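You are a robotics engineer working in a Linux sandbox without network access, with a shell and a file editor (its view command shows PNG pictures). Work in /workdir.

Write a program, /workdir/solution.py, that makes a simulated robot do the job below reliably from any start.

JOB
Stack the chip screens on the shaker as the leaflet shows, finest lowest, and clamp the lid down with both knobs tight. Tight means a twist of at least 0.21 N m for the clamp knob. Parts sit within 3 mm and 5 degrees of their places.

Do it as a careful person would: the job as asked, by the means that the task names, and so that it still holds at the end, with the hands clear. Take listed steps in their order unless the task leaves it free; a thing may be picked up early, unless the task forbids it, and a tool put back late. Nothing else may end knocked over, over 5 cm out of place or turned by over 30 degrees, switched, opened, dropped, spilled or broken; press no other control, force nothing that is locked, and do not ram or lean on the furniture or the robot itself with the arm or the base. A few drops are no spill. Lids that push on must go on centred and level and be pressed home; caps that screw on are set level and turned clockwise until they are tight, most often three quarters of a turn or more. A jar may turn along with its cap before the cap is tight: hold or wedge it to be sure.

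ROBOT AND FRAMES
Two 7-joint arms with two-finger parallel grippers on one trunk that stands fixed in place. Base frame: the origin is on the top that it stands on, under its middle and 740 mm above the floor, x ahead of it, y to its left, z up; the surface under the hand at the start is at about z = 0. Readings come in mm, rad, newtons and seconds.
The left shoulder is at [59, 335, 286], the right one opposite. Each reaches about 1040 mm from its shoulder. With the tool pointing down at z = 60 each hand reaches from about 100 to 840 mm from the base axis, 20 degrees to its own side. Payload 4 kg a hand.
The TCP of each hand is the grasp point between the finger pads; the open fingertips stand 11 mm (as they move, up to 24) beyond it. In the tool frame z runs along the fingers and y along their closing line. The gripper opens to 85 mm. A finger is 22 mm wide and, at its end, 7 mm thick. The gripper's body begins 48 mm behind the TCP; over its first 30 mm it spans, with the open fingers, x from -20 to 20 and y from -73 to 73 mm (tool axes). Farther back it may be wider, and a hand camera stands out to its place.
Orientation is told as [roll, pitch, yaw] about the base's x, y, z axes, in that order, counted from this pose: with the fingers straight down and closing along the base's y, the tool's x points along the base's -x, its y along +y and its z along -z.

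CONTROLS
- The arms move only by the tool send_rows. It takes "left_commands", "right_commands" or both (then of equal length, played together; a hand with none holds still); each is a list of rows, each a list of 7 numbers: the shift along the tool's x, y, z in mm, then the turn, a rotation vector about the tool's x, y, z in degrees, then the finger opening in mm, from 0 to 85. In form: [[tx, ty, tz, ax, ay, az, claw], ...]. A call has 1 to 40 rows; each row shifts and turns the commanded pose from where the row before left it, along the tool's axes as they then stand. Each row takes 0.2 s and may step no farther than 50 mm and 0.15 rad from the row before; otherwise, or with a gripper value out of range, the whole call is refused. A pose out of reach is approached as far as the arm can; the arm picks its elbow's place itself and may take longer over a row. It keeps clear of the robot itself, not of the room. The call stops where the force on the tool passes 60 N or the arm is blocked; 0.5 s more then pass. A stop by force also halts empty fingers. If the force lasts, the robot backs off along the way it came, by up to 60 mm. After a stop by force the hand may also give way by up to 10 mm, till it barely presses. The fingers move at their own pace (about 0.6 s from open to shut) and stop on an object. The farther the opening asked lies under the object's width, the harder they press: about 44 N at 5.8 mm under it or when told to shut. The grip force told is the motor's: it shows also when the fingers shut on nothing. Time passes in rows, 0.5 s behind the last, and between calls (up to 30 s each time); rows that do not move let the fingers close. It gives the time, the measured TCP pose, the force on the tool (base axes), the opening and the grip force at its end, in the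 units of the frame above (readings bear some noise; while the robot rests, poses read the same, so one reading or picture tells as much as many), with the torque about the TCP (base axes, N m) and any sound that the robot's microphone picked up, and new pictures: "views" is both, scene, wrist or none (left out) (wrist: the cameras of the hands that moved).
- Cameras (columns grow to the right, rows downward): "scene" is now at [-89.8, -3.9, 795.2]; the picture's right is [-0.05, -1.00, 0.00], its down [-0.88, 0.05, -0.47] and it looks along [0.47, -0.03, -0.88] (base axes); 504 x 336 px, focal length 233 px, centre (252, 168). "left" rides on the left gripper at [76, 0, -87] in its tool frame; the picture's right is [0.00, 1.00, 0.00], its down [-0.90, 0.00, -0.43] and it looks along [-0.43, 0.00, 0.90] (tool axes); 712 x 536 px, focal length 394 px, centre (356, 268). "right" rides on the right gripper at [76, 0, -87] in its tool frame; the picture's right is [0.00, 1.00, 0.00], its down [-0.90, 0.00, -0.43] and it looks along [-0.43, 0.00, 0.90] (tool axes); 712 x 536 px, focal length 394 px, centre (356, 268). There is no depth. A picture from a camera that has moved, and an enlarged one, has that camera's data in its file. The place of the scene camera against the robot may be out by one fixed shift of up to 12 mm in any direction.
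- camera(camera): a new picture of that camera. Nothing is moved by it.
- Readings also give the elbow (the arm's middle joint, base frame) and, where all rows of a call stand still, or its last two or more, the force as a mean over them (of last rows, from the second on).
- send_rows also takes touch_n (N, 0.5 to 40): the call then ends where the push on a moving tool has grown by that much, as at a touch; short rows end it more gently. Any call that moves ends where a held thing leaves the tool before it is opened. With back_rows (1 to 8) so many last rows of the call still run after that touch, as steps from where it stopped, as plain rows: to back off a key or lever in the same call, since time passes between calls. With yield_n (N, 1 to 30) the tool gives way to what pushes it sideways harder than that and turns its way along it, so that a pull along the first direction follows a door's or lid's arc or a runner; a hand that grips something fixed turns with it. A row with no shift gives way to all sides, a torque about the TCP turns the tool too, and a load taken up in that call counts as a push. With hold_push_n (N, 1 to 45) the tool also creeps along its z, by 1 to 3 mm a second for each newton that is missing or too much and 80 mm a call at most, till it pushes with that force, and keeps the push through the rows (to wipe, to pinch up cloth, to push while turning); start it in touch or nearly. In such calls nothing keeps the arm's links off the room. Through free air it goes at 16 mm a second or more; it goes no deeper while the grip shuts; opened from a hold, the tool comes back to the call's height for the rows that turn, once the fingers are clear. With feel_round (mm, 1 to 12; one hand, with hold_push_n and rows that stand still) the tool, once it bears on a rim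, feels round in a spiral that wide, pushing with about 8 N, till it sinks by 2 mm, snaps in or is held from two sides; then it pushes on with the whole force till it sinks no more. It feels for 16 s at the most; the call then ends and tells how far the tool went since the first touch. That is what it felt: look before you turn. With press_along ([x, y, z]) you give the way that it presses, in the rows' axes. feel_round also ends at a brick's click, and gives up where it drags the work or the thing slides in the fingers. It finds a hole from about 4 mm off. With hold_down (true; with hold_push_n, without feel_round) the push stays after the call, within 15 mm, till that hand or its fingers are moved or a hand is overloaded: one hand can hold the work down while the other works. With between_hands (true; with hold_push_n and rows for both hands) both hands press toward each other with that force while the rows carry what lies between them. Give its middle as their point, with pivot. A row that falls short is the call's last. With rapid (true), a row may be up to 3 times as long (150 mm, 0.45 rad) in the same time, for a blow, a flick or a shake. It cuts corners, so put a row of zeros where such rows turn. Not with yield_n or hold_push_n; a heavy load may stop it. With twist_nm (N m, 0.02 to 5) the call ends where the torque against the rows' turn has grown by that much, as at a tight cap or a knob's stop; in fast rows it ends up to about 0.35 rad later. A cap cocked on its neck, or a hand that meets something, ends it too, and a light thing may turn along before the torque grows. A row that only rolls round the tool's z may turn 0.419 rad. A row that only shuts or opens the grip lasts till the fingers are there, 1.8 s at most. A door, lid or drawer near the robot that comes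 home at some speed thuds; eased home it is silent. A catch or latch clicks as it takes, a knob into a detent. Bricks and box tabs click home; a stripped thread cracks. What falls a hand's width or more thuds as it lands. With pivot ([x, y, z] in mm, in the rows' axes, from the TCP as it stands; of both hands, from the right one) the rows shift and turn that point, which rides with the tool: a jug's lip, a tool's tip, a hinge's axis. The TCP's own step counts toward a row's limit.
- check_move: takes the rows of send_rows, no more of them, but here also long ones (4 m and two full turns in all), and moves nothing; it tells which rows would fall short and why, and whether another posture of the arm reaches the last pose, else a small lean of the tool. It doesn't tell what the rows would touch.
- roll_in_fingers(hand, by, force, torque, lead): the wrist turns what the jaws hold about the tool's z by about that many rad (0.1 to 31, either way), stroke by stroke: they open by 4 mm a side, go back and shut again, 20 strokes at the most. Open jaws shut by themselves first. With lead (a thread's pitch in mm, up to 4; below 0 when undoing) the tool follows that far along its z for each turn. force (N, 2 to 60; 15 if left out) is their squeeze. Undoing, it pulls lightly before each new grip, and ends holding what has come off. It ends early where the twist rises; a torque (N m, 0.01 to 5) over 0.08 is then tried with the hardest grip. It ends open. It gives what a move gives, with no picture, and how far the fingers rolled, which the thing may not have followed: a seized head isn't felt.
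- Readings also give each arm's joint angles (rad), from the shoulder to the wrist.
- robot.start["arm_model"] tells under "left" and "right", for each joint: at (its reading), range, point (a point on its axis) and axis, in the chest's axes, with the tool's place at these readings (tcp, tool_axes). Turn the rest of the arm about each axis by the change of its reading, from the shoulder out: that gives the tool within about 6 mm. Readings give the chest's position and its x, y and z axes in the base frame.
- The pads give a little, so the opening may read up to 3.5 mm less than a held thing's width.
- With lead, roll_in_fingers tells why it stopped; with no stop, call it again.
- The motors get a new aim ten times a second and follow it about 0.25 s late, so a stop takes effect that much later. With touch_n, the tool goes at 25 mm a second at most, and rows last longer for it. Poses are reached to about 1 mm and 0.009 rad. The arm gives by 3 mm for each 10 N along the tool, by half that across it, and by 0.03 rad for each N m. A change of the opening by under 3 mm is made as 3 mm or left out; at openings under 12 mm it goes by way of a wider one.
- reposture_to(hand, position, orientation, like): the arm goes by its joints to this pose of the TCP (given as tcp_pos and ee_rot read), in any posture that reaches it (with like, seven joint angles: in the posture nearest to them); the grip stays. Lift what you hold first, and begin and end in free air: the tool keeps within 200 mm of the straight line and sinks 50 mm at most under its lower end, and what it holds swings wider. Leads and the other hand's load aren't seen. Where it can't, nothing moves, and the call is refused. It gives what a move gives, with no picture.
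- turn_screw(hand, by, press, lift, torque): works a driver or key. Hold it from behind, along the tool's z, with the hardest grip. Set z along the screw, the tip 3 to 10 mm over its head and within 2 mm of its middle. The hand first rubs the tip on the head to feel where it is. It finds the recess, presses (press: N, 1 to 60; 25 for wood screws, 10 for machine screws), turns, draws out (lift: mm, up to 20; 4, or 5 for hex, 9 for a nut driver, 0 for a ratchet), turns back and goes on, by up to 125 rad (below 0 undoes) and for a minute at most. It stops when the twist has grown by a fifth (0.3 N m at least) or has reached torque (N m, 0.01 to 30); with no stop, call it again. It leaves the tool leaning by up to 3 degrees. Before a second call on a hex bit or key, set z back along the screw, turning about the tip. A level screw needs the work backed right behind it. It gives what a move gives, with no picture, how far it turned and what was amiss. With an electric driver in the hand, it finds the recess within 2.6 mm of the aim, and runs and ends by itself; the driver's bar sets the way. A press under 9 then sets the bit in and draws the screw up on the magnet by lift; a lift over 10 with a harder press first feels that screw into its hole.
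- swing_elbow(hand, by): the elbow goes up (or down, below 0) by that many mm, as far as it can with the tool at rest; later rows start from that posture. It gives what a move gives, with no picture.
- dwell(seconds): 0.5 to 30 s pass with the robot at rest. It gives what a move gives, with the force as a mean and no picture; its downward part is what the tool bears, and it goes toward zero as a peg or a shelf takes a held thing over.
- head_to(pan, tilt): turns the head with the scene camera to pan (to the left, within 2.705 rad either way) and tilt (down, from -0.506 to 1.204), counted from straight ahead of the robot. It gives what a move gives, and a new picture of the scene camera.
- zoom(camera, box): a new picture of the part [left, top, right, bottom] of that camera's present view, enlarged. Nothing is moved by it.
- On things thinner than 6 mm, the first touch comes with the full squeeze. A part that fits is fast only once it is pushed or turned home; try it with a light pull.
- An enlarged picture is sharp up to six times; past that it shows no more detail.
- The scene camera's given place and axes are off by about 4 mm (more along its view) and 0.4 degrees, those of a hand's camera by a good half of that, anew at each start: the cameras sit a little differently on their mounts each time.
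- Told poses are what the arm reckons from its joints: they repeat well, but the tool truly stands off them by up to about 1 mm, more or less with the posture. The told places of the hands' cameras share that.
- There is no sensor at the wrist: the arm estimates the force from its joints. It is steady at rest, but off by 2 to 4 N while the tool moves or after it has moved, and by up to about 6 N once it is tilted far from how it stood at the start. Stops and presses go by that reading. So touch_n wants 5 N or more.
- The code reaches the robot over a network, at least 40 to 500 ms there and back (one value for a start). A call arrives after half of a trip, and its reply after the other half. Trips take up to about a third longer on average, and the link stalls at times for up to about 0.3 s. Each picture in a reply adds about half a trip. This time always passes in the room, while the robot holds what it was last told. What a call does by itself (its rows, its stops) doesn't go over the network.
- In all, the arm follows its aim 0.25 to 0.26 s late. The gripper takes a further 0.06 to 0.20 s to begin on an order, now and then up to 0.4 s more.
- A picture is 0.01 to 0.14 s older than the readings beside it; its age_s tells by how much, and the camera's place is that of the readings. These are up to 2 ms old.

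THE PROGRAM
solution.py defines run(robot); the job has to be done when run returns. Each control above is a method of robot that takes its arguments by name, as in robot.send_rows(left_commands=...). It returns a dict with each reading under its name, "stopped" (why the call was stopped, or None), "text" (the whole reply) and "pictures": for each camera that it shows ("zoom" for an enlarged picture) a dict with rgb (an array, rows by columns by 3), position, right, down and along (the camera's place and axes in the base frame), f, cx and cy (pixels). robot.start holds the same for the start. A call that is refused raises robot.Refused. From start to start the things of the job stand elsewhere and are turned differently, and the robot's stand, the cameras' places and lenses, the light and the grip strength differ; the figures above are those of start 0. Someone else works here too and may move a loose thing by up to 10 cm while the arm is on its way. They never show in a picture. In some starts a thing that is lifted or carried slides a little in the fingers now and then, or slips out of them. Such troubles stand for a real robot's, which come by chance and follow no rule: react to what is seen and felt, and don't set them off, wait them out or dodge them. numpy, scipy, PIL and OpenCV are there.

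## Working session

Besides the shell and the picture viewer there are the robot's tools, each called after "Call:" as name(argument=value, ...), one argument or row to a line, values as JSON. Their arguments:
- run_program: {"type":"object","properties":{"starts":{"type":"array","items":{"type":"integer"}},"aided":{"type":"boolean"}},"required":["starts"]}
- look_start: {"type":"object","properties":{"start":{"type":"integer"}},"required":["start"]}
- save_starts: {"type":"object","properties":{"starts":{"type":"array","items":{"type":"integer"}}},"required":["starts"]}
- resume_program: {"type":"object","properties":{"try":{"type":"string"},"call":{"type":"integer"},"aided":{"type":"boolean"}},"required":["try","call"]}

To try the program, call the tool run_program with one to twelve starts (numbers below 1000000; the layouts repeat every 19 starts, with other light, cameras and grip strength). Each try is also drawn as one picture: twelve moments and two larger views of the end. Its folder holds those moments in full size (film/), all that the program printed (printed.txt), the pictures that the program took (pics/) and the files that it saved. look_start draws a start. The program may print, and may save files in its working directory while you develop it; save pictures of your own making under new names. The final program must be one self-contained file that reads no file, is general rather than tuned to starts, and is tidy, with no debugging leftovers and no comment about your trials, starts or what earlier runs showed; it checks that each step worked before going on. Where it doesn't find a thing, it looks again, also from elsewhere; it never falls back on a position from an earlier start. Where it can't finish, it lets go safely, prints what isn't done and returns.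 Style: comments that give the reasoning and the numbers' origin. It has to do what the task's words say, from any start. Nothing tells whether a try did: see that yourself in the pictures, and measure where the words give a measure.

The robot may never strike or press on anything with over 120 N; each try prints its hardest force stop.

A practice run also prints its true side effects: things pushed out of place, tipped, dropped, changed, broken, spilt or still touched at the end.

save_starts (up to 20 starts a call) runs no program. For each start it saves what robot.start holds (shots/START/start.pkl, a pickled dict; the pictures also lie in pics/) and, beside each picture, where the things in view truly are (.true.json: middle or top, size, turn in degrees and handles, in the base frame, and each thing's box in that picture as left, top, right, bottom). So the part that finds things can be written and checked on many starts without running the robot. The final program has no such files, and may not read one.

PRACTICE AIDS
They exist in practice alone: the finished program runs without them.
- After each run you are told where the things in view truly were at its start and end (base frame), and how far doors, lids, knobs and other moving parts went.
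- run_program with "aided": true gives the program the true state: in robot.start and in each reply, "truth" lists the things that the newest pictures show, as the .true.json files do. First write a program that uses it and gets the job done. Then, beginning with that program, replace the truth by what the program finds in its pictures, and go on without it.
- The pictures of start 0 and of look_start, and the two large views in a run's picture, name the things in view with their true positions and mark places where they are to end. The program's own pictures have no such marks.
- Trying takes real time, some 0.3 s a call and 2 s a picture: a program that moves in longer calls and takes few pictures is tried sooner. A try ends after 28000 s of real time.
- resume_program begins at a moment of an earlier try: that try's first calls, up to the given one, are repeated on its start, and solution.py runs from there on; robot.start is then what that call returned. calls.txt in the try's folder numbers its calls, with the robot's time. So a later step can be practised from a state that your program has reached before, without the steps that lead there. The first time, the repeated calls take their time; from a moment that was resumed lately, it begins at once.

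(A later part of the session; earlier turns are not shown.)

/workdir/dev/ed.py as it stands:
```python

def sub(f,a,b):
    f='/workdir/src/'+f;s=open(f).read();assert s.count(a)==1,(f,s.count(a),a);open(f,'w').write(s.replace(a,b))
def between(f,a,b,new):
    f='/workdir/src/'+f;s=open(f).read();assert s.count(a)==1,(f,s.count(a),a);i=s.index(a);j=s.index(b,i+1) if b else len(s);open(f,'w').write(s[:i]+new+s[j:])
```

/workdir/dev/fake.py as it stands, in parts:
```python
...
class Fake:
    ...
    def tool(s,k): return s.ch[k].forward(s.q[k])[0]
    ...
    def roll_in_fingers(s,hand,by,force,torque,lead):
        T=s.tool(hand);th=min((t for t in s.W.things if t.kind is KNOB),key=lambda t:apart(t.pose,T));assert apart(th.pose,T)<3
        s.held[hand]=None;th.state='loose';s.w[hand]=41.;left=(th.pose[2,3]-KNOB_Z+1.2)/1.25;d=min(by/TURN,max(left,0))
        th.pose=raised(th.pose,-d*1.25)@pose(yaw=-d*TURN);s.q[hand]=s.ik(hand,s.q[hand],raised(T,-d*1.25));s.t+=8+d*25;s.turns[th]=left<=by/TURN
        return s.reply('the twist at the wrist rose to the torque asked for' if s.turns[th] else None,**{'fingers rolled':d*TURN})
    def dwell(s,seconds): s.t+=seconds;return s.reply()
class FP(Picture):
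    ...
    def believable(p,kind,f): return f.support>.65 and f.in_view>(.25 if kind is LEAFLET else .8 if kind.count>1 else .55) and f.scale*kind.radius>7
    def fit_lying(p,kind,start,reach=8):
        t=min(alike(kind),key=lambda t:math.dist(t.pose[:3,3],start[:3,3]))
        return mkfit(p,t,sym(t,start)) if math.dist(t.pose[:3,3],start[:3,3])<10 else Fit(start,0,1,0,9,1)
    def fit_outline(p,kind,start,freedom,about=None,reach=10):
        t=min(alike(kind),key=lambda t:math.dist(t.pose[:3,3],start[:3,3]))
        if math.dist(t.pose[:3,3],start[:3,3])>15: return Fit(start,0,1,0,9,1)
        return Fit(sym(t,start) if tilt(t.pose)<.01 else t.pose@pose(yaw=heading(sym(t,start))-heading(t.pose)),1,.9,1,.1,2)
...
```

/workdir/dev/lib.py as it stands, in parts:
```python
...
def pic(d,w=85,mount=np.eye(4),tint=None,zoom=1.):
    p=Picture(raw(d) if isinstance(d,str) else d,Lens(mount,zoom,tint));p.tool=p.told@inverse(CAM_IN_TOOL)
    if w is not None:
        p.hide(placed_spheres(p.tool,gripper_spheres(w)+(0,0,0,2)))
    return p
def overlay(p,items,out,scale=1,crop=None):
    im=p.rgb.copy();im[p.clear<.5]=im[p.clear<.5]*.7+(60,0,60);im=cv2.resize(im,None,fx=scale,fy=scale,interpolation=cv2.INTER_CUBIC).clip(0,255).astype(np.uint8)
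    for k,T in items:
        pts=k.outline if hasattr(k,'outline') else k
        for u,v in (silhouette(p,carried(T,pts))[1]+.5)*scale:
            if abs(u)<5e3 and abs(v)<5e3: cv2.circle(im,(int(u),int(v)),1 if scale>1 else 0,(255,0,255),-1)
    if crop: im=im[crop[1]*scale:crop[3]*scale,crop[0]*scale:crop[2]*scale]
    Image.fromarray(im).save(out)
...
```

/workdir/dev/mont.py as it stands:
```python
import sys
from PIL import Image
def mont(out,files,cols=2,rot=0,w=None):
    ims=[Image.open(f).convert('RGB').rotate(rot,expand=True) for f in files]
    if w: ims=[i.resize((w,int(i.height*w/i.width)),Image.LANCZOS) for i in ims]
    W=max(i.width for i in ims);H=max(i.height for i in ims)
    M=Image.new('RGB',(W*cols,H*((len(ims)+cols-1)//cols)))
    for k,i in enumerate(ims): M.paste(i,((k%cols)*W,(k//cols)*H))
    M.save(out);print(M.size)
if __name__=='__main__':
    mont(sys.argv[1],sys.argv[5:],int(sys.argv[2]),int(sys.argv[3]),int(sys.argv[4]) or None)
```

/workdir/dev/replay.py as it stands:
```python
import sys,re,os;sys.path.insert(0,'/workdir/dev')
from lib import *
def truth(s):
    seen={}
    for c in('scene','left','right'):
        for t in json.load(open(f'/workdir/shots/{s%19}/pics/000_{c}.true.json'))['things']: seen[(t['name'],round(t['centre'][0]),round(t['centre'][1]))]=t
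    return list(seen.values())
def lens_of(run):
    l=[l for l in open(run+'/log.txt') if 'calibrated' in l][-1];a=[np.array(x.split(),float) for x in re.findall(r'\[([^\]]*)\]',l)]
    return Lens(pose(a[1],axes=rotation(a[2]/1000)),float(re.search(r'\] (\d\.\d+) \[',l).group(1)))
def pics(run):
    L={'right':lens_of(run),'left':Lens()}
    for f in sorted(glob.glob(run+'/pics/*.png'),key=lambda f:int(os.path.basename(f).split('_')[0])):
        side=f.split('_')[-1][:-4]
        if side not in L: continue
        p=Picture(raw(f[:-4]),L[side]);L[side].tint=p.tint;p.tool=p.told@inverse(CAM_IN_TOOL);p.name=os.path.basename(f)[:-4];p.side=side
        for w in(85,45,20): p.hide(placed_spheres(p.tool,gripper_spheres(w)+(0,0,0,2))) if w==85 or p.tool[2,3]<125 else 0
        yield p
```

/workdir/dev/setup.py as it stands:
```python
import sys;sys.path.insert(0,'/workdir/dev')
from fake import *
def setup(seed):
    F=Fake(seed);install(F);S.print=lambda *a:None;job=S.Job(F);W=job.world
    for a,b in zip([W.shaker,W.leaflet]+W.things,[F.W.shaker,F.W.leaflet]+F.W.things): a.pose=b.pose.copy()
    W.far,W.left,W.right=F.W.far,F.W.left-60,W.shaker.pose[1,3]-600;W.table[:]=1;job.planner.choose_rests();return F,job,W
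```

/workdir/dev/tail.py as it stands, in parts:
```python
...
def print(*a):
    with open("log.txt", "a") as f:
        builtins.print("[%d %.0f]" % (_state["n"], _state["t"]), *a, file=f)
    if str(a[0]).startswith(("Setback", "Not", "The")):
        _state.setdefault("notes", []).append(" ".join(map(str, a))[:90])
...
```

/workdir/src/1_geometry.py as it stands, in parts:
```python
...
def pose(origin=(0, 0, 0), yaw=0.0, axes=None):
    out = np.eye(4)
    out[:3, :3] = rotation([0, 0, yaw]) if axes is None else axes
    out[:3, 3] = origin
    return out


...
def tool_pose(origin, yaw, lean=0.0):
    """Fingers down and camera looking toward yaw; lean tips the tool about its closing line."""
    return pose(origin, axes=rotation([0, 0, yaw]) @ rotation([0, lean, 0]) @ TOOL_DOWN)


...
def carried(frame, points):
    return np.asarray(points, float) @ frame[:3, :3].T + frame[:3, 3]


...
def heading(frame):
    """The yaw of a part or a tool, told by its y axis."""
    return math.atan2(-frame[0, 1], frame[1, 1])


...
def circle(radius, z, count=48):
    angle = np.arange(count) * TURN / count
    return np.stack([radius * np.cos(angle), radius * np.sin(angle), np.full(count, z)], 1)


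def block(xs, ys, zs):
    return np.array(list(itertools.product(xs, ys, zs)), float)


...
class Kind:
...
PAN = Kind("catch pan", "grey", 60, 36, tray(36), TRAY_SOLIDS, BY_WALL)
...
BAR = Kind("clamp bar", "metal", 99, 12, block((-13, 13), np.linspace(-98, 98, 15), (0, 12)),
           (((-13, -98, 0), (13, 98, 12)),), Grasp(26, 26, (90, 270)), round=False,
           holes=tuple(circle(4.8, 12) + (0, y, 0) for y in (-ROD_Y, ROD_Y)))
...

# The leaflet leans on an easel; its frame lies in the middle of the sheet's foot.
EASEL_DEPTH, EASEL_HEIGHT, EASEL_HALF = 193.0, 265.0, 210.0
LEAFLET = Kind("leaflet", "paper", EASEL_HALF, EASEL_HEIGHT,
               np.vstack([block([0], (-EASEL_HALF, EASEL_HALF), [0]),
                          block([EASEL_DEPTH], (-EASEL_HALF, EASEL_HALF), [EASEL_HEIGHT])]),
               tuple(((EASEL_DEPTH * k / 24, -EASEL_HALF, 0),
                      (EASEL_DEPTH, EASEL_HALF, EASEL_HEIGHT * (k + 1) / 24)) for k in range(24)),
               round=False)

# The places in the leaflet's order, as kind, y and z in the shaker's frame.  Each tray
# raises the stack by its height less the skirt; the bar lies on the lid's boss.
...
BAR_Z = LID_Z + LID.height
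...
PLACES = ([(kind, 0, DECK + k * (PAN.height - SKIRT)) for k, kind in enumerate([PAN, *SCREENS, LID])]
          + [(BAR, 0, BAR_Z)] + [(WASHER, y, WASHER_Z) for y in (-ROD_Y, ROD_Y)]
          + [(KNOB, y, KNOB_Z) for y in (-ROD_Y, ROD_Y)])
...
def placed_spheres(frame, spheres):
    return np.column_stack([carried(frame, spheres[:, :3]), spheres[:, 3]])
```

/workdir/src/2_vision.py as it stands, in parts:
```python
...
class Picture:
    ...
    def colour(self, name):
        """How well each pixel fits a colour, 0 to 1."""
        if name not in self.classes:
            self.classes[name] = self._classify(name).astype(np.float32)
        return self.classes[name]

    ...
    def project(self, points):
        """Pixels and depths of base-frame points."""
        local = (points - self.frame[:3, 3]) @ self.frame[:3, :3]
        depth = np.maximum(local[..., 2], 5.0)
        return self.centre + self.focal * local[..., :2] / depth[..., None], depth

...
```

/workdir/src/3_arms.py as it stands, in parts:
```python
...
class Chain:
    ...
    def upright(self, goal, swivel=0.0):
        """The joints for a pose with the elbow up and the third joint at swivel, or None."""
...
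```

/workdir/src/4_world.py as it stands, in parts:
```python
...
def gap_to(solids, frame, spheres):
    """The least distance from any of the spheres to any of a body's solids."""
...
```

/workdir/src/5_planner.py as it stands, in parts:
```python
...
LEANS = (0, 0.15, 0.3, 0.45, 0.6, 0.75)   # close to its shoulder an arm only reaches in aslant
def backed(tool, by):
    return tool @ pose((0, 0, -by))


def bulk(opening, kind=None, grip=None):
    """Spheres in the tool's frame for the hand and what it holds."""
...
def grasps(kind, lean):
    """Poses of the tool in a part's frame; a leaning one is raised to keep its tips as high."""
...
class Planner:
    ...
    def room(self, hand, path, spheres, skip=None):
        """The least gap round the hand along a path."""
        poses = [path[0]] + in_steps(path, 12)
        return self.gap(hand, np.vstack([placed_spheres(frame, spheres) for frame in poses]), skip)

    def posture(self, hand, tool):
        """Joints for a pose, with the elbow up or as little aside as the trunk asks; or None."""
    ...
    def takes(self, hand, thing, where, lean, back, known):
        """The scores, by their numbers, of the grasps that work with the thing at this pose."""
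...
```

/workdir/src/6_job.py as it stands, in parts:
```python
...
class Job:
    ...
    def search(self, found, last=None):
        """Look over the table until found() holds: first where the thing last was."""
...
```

```bash
cd /workdir && ls runs/016_start17/pics | grep png | sort -n | awk -F_ '$1>330 && $1<400' | tr '\n' ' '; cat > /tmp/t.py <<'E'
import sys;sys.path.insert(0,'/workdir/dev')
from replay import *
for p in pics('runs/016_start9'):
    if p.name in('025_left','029_left','032_left'):
        f=fit_lying(p,PAN,pose((412,499,0)));print(p.name,p.tool[:3,3],f.pose[:3,3],f.support,f.in_view,f.on_table,believable(p,PAN,f),p.tint)
    if p.name=='032_left':
        overlay(p,[(PAN,f.pose)],'/tmp/a.png');Image.fromarray((np.dstack([p.colour('grey'),p.colour('table'),p.clear*.3])*255).astype(np.uint8)).save('/tmp/b.png');break
E
python3 /tmp/t.py; python3 dev/mont.py /tmp/m.png 2 0 500 /tmp/a.png /tmp/b.png
```

```text
333_right.png 336_right.png 339_right.png 347_right.png 354_right.png 363_right.png 365_right.png 368_right.png 379_right.png 382_right.png 390_right.png 397_right.png 025_left [469.24 513.18 150.4 ] [409.77 500.46   0.  ] 0.42105263157894735 1.0 0.7922896 False [-0.28  0.04]
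029_left [387.39 497.88 260.4 ] [414.09 498.62   0.  ] 0.6887417218543046 1.0 0.99997294 True [-0.29  0.04]
032_left [471.91 514.27 151.48] [409.81 500.22   0.  ] 0.3815789473684211 1.0 0.81898046 False [-0.28  0.04]
(1000, 376)
```

View /tmp/m.png

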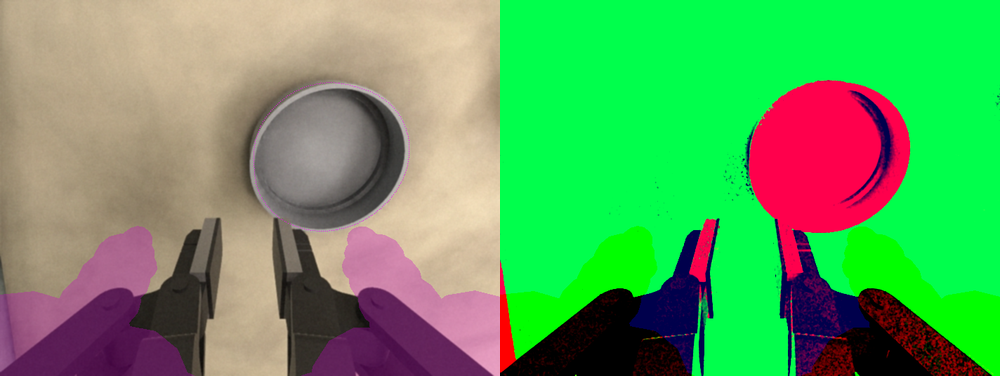

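```bash
cd /workdir && grep -A12 "fit washer \[ 622. " runs/016_start17/log.txt | cut -c1-160| head -8; grep found runs/016_start17/log.txt | cut -c1-120;  cat > /tmp/t.py <<'E'
import sys;sys.path.insert(0,'/workdir/dev')
from replay import *
L=lens_of('runs/016_start17');fs=[]
for n in('336_right','339_right','347_right'):
    p=pic('runs/016_start17/pics/'+n,None,L.mount,None,L.zoom);print(n,p.tool[:3,3],round(math.degrees(heading(p.tool))));overlay(p,[(LEAFLET,pose((539,-585,0)))],f'/tmp/{n}.png');fs.append(f'/tmp/{n}.png')
E
python3 /tmp/t.py; python3 dev/mont.py /tmp/m.png 3 0 420 /tmp/336_right.png /tmp/339_right.png /tmp/347_right.png
```

```text
[321 572] fit washer [ 622.  -320.1] 0  tool yaw 60 90
[331 584] Setback: the fingers met something at the washer
[332 586] fit washer [ 622.3 -319.6] 0  tool yaw -120 -90
[347 616]    grip washer 23.7 [ 0.1 -0.7 -0.1] [ 0.  -0.2 -0.1] s1.00 v0.58 e0.06
[347 616]    grip washer 23.7 [-0.  -0.6 -0. ] [ 0.1 -1.7 -0.4] s1.00 v0.58 e0.04
[354 626]    grip washer 23.7 [ 0.5 -0.1  0. ] [ 0.  -0.  -0.1] s1.00 v0.58 e0.04
[354 626]    grip washer 23.7 [ 0.4 -0.1  0.2] [ 0.1 -0.4 -0.4] s1.00 v0.58 e0.05
[359 636]    set down washer (0, 0) 0.1 [0.1 0.4] [-0.7  1.8  6.1]
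[26 85] found [('shaker', 415.0, -384.0), ('leaflet', 539.0, -589.0), ('catch pan', 386.0, -45.0), ('blue screen', 123.0
336_right [ 553.21 -318.41  134.86] 90
339_right [ 552.51 -317.79   69.5 ] 90
347_right [ 552.76 -319.06   82.09] 90
(1260, 316)
```

View /tmp/m.png

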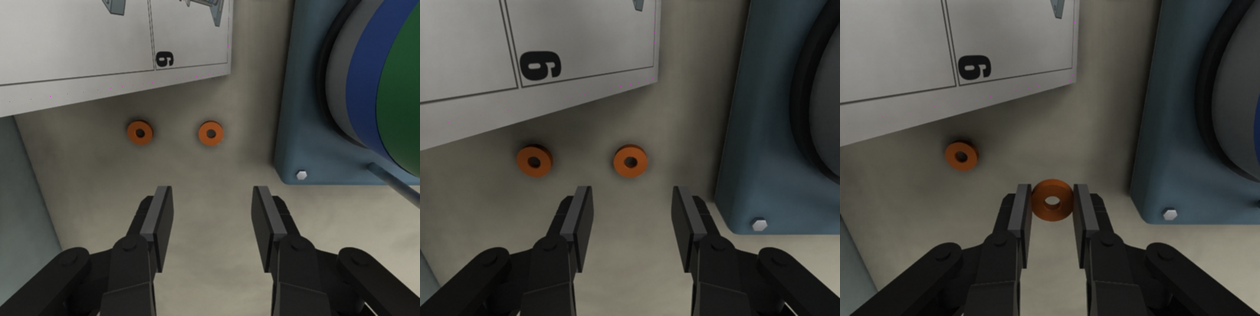

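```bash
cd /workdir && cat > /tmp/t.py <<'E'
import sys;sys.path.insert(0,'/workdir/dev')
from replay import *
print([t for t in truth(17) if t['name'].startswith('lea')])
for yaw in(60,-120,-90,-60,30,0,180):
  for z in(25.5,35):
    sp=placed_spheres(tool_pose((622.5,-320,z),math.radians(yaw)),bulk(44))
    g=[gap_to(LEAFLET.solids,pose((539,-585,0)),s[None]) for s in sp];k=np.argmin(g);print(yaw,z,round(g[k],1),bulk(44)[k],end=' | ')
  print()
L=lens_of('runs/016_start17')
for n in('365_right','368_right','379_right'):
    p=pic('runs/016_start17/pics/'+n,None,L.mount,None,L.zoom);print(n,p.tool[:3,3],round(math.degrees(heading(p.tool))));overlay(p,[(LEAFLET,pose((539,-585,0)))],f'/tmp/{n}.png')
E
python3 /tmp/t.py; python3 dev/mont.py /tmp/m.png 3 0 420 /tmp/365_right.png /tmp/368_right.png /tmp/379_right.png; python3 - <<'E'
import json
print(open('/workdir/runs/016_start17/printed.txt').read()[:300])
E
```

```text
[{'name': 'leaflet', 'centre': [634.0, -585.0, 133.0], 'size': [420.0, 193.0, 265.0], 'yaw': -90.0, 'tilt': 0, 'foot_top_z': [0.0, 265.0], 'box': [28, 252, 535, 536]}]
60 25.5 6.5 [  6.   -58.67 -75.32  14.  ] | 60 35 6.5 [  6.   -58.67 -75.32  14.  ] | 
-120 25.5 3.9 [ -42.    0. -100.   22.] | -120 35 6.5 [ -6.    58.67 -75.32  14.  ] | 
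-90 25.5 -8.4 [ -42.    0. -100.   22.] | -90 35 -7.9 [ -42.    0. -100.   22.] | 
-60 25.5 -3.4 [ -42.    0. -100.   22.] | -60 35 -3.4 [ -42.    0. -100.   22.] | 
30 25.5 -12.8 [  6.   -58.67 -75.32  14.  ] | 30 35 -12.8 [  6.   -58.67 -75.32  14.  ] | 
0 25.5 -14.0 [ -6.   -58.67 -75.32  14.  ] | 0 35 -14.0 [ -6.   -58.67 -75.32  14.  ] | 
180 25.5 -14.0 [ -6.    58.67 -75.32  14.  ] | 180 35 -14.0 [ -6.    58.67 -75.32  14.  ] | 
365_right [ 622.2  -319.02  134.21] 60
368_right [ 621.65 -318.83   70.18] 60
379_right [ 622.02 -317.9   134.14] -120
(1260, 316)
real 1197 s, cpu 129; 1 notes: Setback: the fingers met something at the washer
```

View /tmp/m.png

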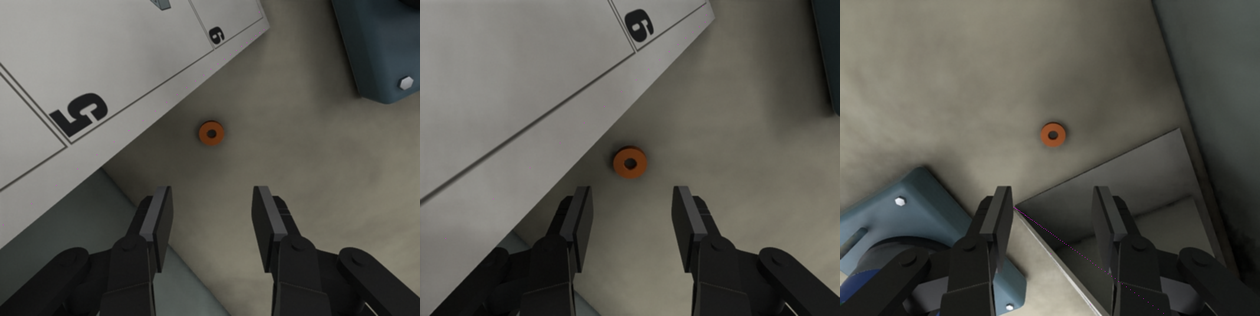

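```bash
cd /workdir && cat > /tmp/t.py <<'E'
import sys;sys.path.insert(0,'/workdir/dev')
from replay import *
def draw(p,F,out):
    im=p.rgb.clip(0,255).astype(np.uint8).copy()
    for d,c in((193,(255,0,255)),(160,(255,255,0)),(130,(0,255,0))):
        for y in(-210,210):
            px,dep=p.project(carried(F,np.linspace((0,y,0),(d,y,265),60)))
            for (u,v),z in zip(px,dep):
                if z>6 and abs(u)<3e3 and abs(v)<3e3: cv2.circle(im,(int(u),int(v)),1,c,-1)
        px,dep=p.project(carried(F,np.linspace((d,-210,265),(d,210,265),60)))
        for (u,v),z in zip(px,dep):
            if z>6 and abs(u)<3e3 and abs(v)<3e3: cv2.circle(im,(int(u),int(v)),1,c,-1)
    Image.fromarray(im).save(out)
L=lens_of('runs/016_start17')
draw(pic('runs/016_start17/pics/379_right',None,L.mount,None,L.zoom),pose((539,-585,0)),'/tmp/a.png')
draw(pic('runs/016_start17/pics/000_right',None,L.mount,None,L.zoom),pose((539,-585,0)),'/tmp/b.png')
E
python3 /tmp/t.py; python3 dev/mont.py /tmp/m.png 2 0 640 /tmp/a.png /tmp/b.png
```

```text
(1280, 481)
```

View /tmp/m.png

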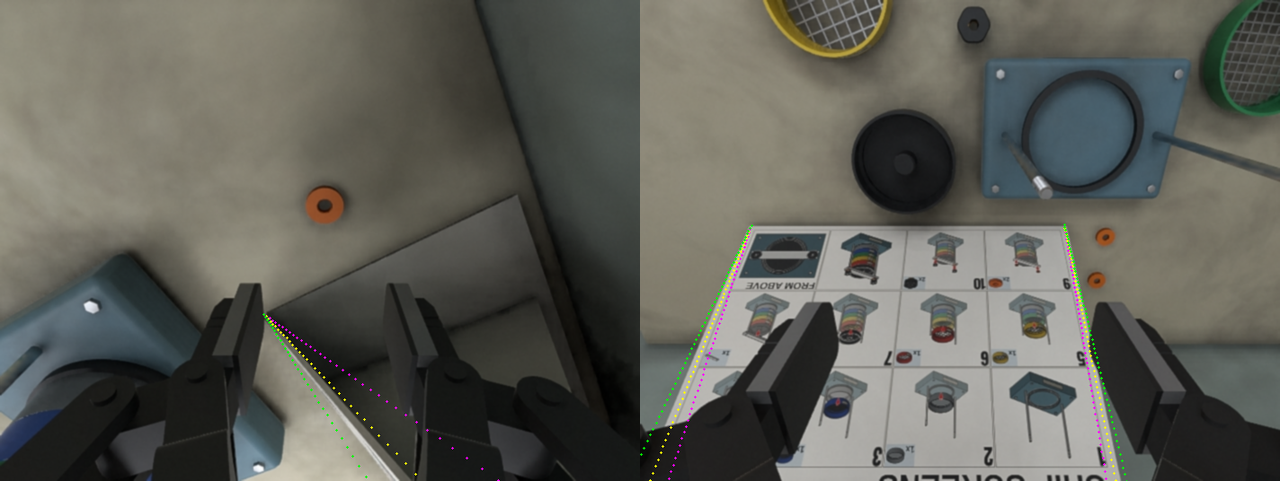

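```bash
cd /workdir && cat > /tmp/t.py <<'E'
import sys;sys.path.insert(0,'/workdir/dev')
from replay import *
for run,(x,y) in(('017',(539,-585)),('007',(539,-385)),('011',(539,-285))):
    run='runs/016_start%d'%int(run);P=[p for p,_ in zip(pics(run),range(10)) if p.side=='right']
    for d in(135,140,144,148,152,156,160):
        K=Kind('l','paper',210,265,np.vstack([block([0],(-210,210),[0]),block([d],(-210,210),[265])]),(),round=False)
        fits=[fit_outline(p,K,pose((x,y,0)),(3,3,.5,0,0,.01),reach=4) for p in P];w=np.array([f.in_view for f in fits])
        print(d,round(np.sum(w*[f.support for f in fits])/w.sum(),2),end=' | ')
    print()
E
python3 /tmp/t.py
```

```text
135 0.88 | 140 0.89 | 144 0.94 | 148 0.91 | 152 0.91 | 156 0.9 | 160 0.84 | 
135 0.88 | 140 0.86 | 144 0.91 | 148 0.91 | 152 0.91 | 156 0.92 | 160 0.83 | 
135 0.87 | 140 0.86 | 144 0.92 | 148 0.92 | 152 0.92 | 156 0.92 | 160 0.84 | 
```

```bash
cd /workdir && python3 - <<'E'
import sys;sys.path.insert(0,'/workdir/dev')
from ed import *
between('1_geometry.py','# The leaflet leans on an easel','# The places in the leaflet','''# The leaflet leans back on an easel; its frame lies in the middle of the sheet's foot.
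# Its solids are 6 mm too large all round, since its pose is known less well.
SHEET_RUN, SHEET_HEIGHT, SHEET_HALF, EASEL_DEPTH = 146.0, 265.0, 210.0, 193.0
LEAFLET = Kind("leaflet", "paper", SHEET_HALF, SHEET_HEIGHT,
               np.vstack([block([0], (-SHEET_HALF, SHEET_HALF), [0]),
                          block([SHEET_RUN], (-SHEET_HALF, SHEET_HALF), [SHEET_HEIGHT])]),
               tuple(((SHEET_RUN * k / 24 - 4, -SHEET_HALF - 6, 0),
                      (EASEL_DEPTH, SHEET_HALF + 6, SHEET_HEIGHT * (k + 1) / 24 + 6)) for k in range(24)),
               round=False)

''')
s=open('/workdir/src/2_vision.py').read().replace('EASEL_HALF','SHEET_HALF');open('/workdir/src/2_vision.py','w').write(s)
E
cat > /tmp/t.py <<'E'
import sys;sys.path.insert(0,'/workdir/dev')
from setup import *
F,job,W=setup(8);t=W.things[6];P=job.planner
for x,(k,y,z) in zip(W.things[:6],PLACES): x.pose=W.shaker.pose@pose((0,y,z));x.state='placed'
place=W.shaker.pose@pose((0,0,BAR_Z));places=[(0,place),(0,place@pose(yaw=math.pi))]
print(t.pose[:3,3],math.degrees(heading(t.pose)),[(x.kind.name,x.pose[:2,3]) for x in W.things[7:]])
for h in job.hands:
  for lean in LEANS:
    for g in grasps(BAR,lean):
        tool=t.pose@g;q=h.chain.upright(tool)
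        if q is not None: print(h.side,lean,round(math.degrees(heading(tool))),q.round(1),P.posture(h,tool) is not None,P.posture(h,backed(tool,110)) is not None,round(P.room(h,[backed(tool,110),tool],bulk(46),t)))
print(P.takes(job.right,t,place,0,40,{}),[P.posture(job.right,place@g) for g in grasps(BAR,0)])
E
python3 /tmp/t.py; grep -h "inspect" runs/016*/log.txt | python3 -c "
import sys,re,collections,numpy as np
D=collections.defaultdict(list)
for l in sys.stdin:
    n=re.search(r'inspect ([a-z ]+) \[',l).group(1).split()[-1];a=re.findall(r'\[([^\]]*)\]',l);D[n].append([*map(float,a[1].split()),*map(float,a[2].split()),*map(float,re.findall(r'[sve](\d\.\d+)',l))])
np.set_printoptions(precision=2,suppress=True,linewidth=150)
for k,v in D.items(): v=np.array(v);print(k,len(v),'min',v.min(0),'max',v.max(0))
"
```

```text
[ 192. -280.    0.] -7.0 [('washer', array([ 473., -249.])), ('washer', array([ 235., -418.])), ('knob', array([ 251., -277.])), ('knob', array([ 206., -469.]))]
left 0 83 [ 1.4  1.   0.   1.1 -0.   1.   0.3] True False 4
left 0 -97 [ 1.4  1.   0.   1.1 -0.   1.  -2.8] True False 4
left 0.15 83 [1.4 1.1 0.  0.9 0.  1.3 0.3] False False -3
left 0.15 83 [ 1.3  0.9  0.   1.3 -0.1  0.7  0.4] True True 4
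left 0.15 -97 [ 1.3  0.9  0.   1.3 -0.1  0.7 -2.7] True True 4
left 0.15 -97 [ 1.4  1.1  0.   0.9  0.   1.3 -2.8] False False -3
left 0.3 83 [1.4 1.3 0.  0.5 0.1 1.6 0.3] False False 2
left 0.3 83 [ 1.3  0.9  0.   1.5 -0.2  0.5  0.6] True True 4
left 0.3 -97 [ 1.3  0.9  0.   1.5 -0.2  0.5 -2.5] True True 4
left 0.3 -97 [ 1.4  1.3  0.   0.5  0.1  1.6 -2.9] False False 2
left 0.45 83 [ 1.3  0.8  0.   1.7 -0.8  0.3  1.1] True True 4
left 0.45 -97 [ 1.3  0.8  0.   1.7 -0.8  0.3 -2. ] True True 4
left 0.6 83 [ 1.2  0.8  0.   1.8 -1.9  0.3  2.3] True True 3
left 0.6 -97 [ 1.2  0.8  0.   1.8 -1.9  0.3 -0.9] True True 3
left 0.75 83 [ 1.2  0.9  0.   1.9 -2.4  0.5  2.8] True True 3
left 0.75 -97 [ 1.2  0.9  0.   1.9 -2.4  0.5 -0.3] True True 3
right 0.6 -97 [ 1.   0.7  0.   2.4  0.5  0.6 -0. ] True True 3
right 0.75 -97 [ 1.   0.8  0.   2.3  0.4  0.7 -0. ] True True 3
{0: np.float64(4.616730868040179), 1: np.float64(4.616730868040179)} [array([-0.02,  0.08,  0.  ,  2.02,  0.  ,  1.04, -1.55]), array([-0.02,  0.08,  0.  ,  2.02,  0.  ,  1.04,  1.59])]
pan 11 min [-0.7  -0.6  -0.1  -0.3  -0.1  -0.    0.62  0.9   0.07] max [ 0.6   1.1   2.2   0.2   0.1  -0.    0.98  0.9   0.1 ]
screen 44 min [-0.6  -1.2  -0.7  -1.   -2.2  -0.6   0.8   0.89  0.08] max [1.6  0.9  2.2  0.3  0.6  0.4  1.   0.9  0.35]
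lid 11 min [-1.   -0.6  -0.3  -0.2  -0.2   0.    0.9   0.9   0.08] max [0.9  0.7  1.7  0.3  0.4  0.   0.98 0.92 0.2 ]
bar 10 min [-0.5  -1.3  -2.   -0.9  -0.4  -0.2   0.81  1.    0.18] max [ 0.7   0.4  -0.2   0.9   0.2   0.2   0.93  1.    0.22]
washer 19 min [-0.5  -1.1  -2.5  -0.1  -0.1   0.    0.83  1.    0.1 ] max [0.9  0.6  0.5  0.1  0.2  0.   0.98 1.   0.21]
knob 124 min [ -0.5   -0.9   -2.7   -2.1   -1.4  -46.7    0.73   1.     0.12] max [ 0.3   0.8   1.5   2.3   1.   44.7   1.    1.    0.29]
```

```bash
cd /workdir && for s in 7 10 11 13 14 15 17 18; do grep -h "rolled" runs/016_start$s/log.txt | tail -5 | sed -E 's/.*rolled ([0-9.-]+) /\1 /; s/the twist at the wrist rose to the torque asked for/T/; s/it turns too hard, or the strokes slip, at about/hard/; s/ N m//; s/\[.*//' | tr '\n' '|'; echo; done; grep -h "   grip" runs/016*/log.txt | awk 'NR%2==1' | python3 -c "
import sys,re,collections,numpy as np
D=collections.defaultdict(list)
for l in sys.stdin:
    m=re.search(r'grip ([a-z ]+) ([\d.]+)',l);n=m.group(1).split()[-1];a=re.findall(r'\[([^\]]*)\]',l);D[n].append([float(m.group(2)),*map(float,a[1].split()),*map(float,a[2].split()),*map(float,re.findall(r'[sve](\d\.\d+)',l))])
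np.set_printoptions(precision=2,suppress=True,linewidth=190)
for k,v in D.items(): v=np.array(v);print(k,len(v),'min',v.min(0),'max',v.max(0))
"; grep -h "set down" runs/016*/log.txt | grep -v "(0, 0)" | head; grep -h "set down" runs/016*/log.txt | sed -E 's/.*set down ([a-z ]+) \(.*\) ([0-9.-]+) .*/\2 \1/' | sort -n | awk '$1>1.3 && $1<6 || $1>7 || $1<-1.5' | tr '\n' ';'
```

```text
0.67 None 228.2 |0.67 None 228.2 |0.53 T 227.5 |0.34 T 227.7 |0.0 T 227.5 |
0.67 None 228.2 |0.67 None 227.3 |0.44 T 227.6 |0.56 T 226.6 |0.01 T 227.6 |
0.67 None 228.2 |0.67 None 228.2 |0.56 hard 0.26 227.5 |0.42 T 227.6 |0.07 T 227.4 |
0.67 None 228.2 |0.67 None 228.2 |0.56 hard 0.32 227.5 |0.48 hard 0.23 227.6 |0.0 T 227.5 |
0.67 None 225.7 |0.67 None 225.6 |0.05 T 225.6 |0.04 T 225.5 |0.0 T 225.6 |
0.56 hard 0.28 227.5 |0.67 None 227.3 |0.06 T 227.4 |0.37 T 226.9 |0.05 T 227.3 |
0.67 None 227.3 |0.67 None 227.3 |0.36 hard 0.34 226.9 |0.11 T 227.2 |0.0 T 226.9 |
0.67 None 227.3 |0.67 None 227.3 |0.26 T 227.0 |0.36 hard 0.37 226.9 |0.06 T 226.9 |
pan 26 min [ 3.3  -3.1  -3.   -1.8  -1.1  -0.2  -0.5   0.59  0.38  0.03] max [4.2  1.6  1.7  2.6  0.5  0.6  1.4  1.   0.45 0.16]
screen 102 min [ 3.   -4.   -2.1  -1.3  -1.3  -1.1  -1.6   0.54  0.37  0.02] max [4.5  1.7  1.6  1.8  1.3  1.4  1.6  1.   0.53 0.18]
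lid 24 min [25.5  -0.7  -3.4  -2.2  -0.5  -0.2  -0.8   0.69  0.6   0.05] max [26.1   0.9   1.8   3.2   0.2   0.2   0.8   1.    0.63  0.15]
bar 41 min [25.8  -1.2  -1.5  -1.3  -0.1  -2.5  -0.4   0.63  0.46  0.16] max [26.1   2.    4.    3.6   0.1   1.5   0.3   0.96  0.69  0.24]
washer 49 min [22.3  -1.8  -3.7  -2.1  -0.1  -0.4  -0.3   0.98  0.52  0.03] max [24.1   2.8   2.4   2.6   0.1   0.2   0.5   1.    0.78  0.17]
knob 53 min [32.7  -3.6  -2.2  -3.1  -0.1  -0.1  -1.    0.52  0.6   0.05] max [33.2   1.8   1.2   5.4   0.2   0.3   1.3   1.    0.73  0.29]
[285 507]    set down clamp bar (1, 0) 11.6 [ 0.2 -0.2] [-0.4  0.9  0.7]
[295 521]    set down clamp bar (-1, 0) 7.2 [0.3 0. ] [1.6 0.4 1.2]
[303 535]    set down clamp bar (0, 1) 2.0 [-0.2 -0.8] [-0.3 -1.3  1. ]
[280 505]    set down clamp bar (1, 0) 35.0 [-0.1 -0.1] [-0.5  0.3 -1. ]
[290 521]    set down clamp bar (-1, 0) -0.5 [ 0.6 -0.5] [-0.8  1.1  3.4]
-3.4 knob;-3.2 washer;-2.6 clamp bar;-2.3 catch pan;1.5 lid;1.7 catch pan;1.7 clamp bar;1.7 green screen;1.8 washer;1.9 blue screen;2.0 clamp bar;2.3 lid;2.4 green screen;4.0 knob;7.1 knob;7.1 knob;7.1 knob;7.2 clamp bar;7.2 knob;7.3 knob;7.5 knob;7.6 knob;7.6 knob;11.6 clamp bar;11.7 clamp bar;11.8 clamp bar;11.9 clamp bar;12.1 clamp bar;12.4 clamp bar;24.3 washer;35.0 clamp bar;
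```

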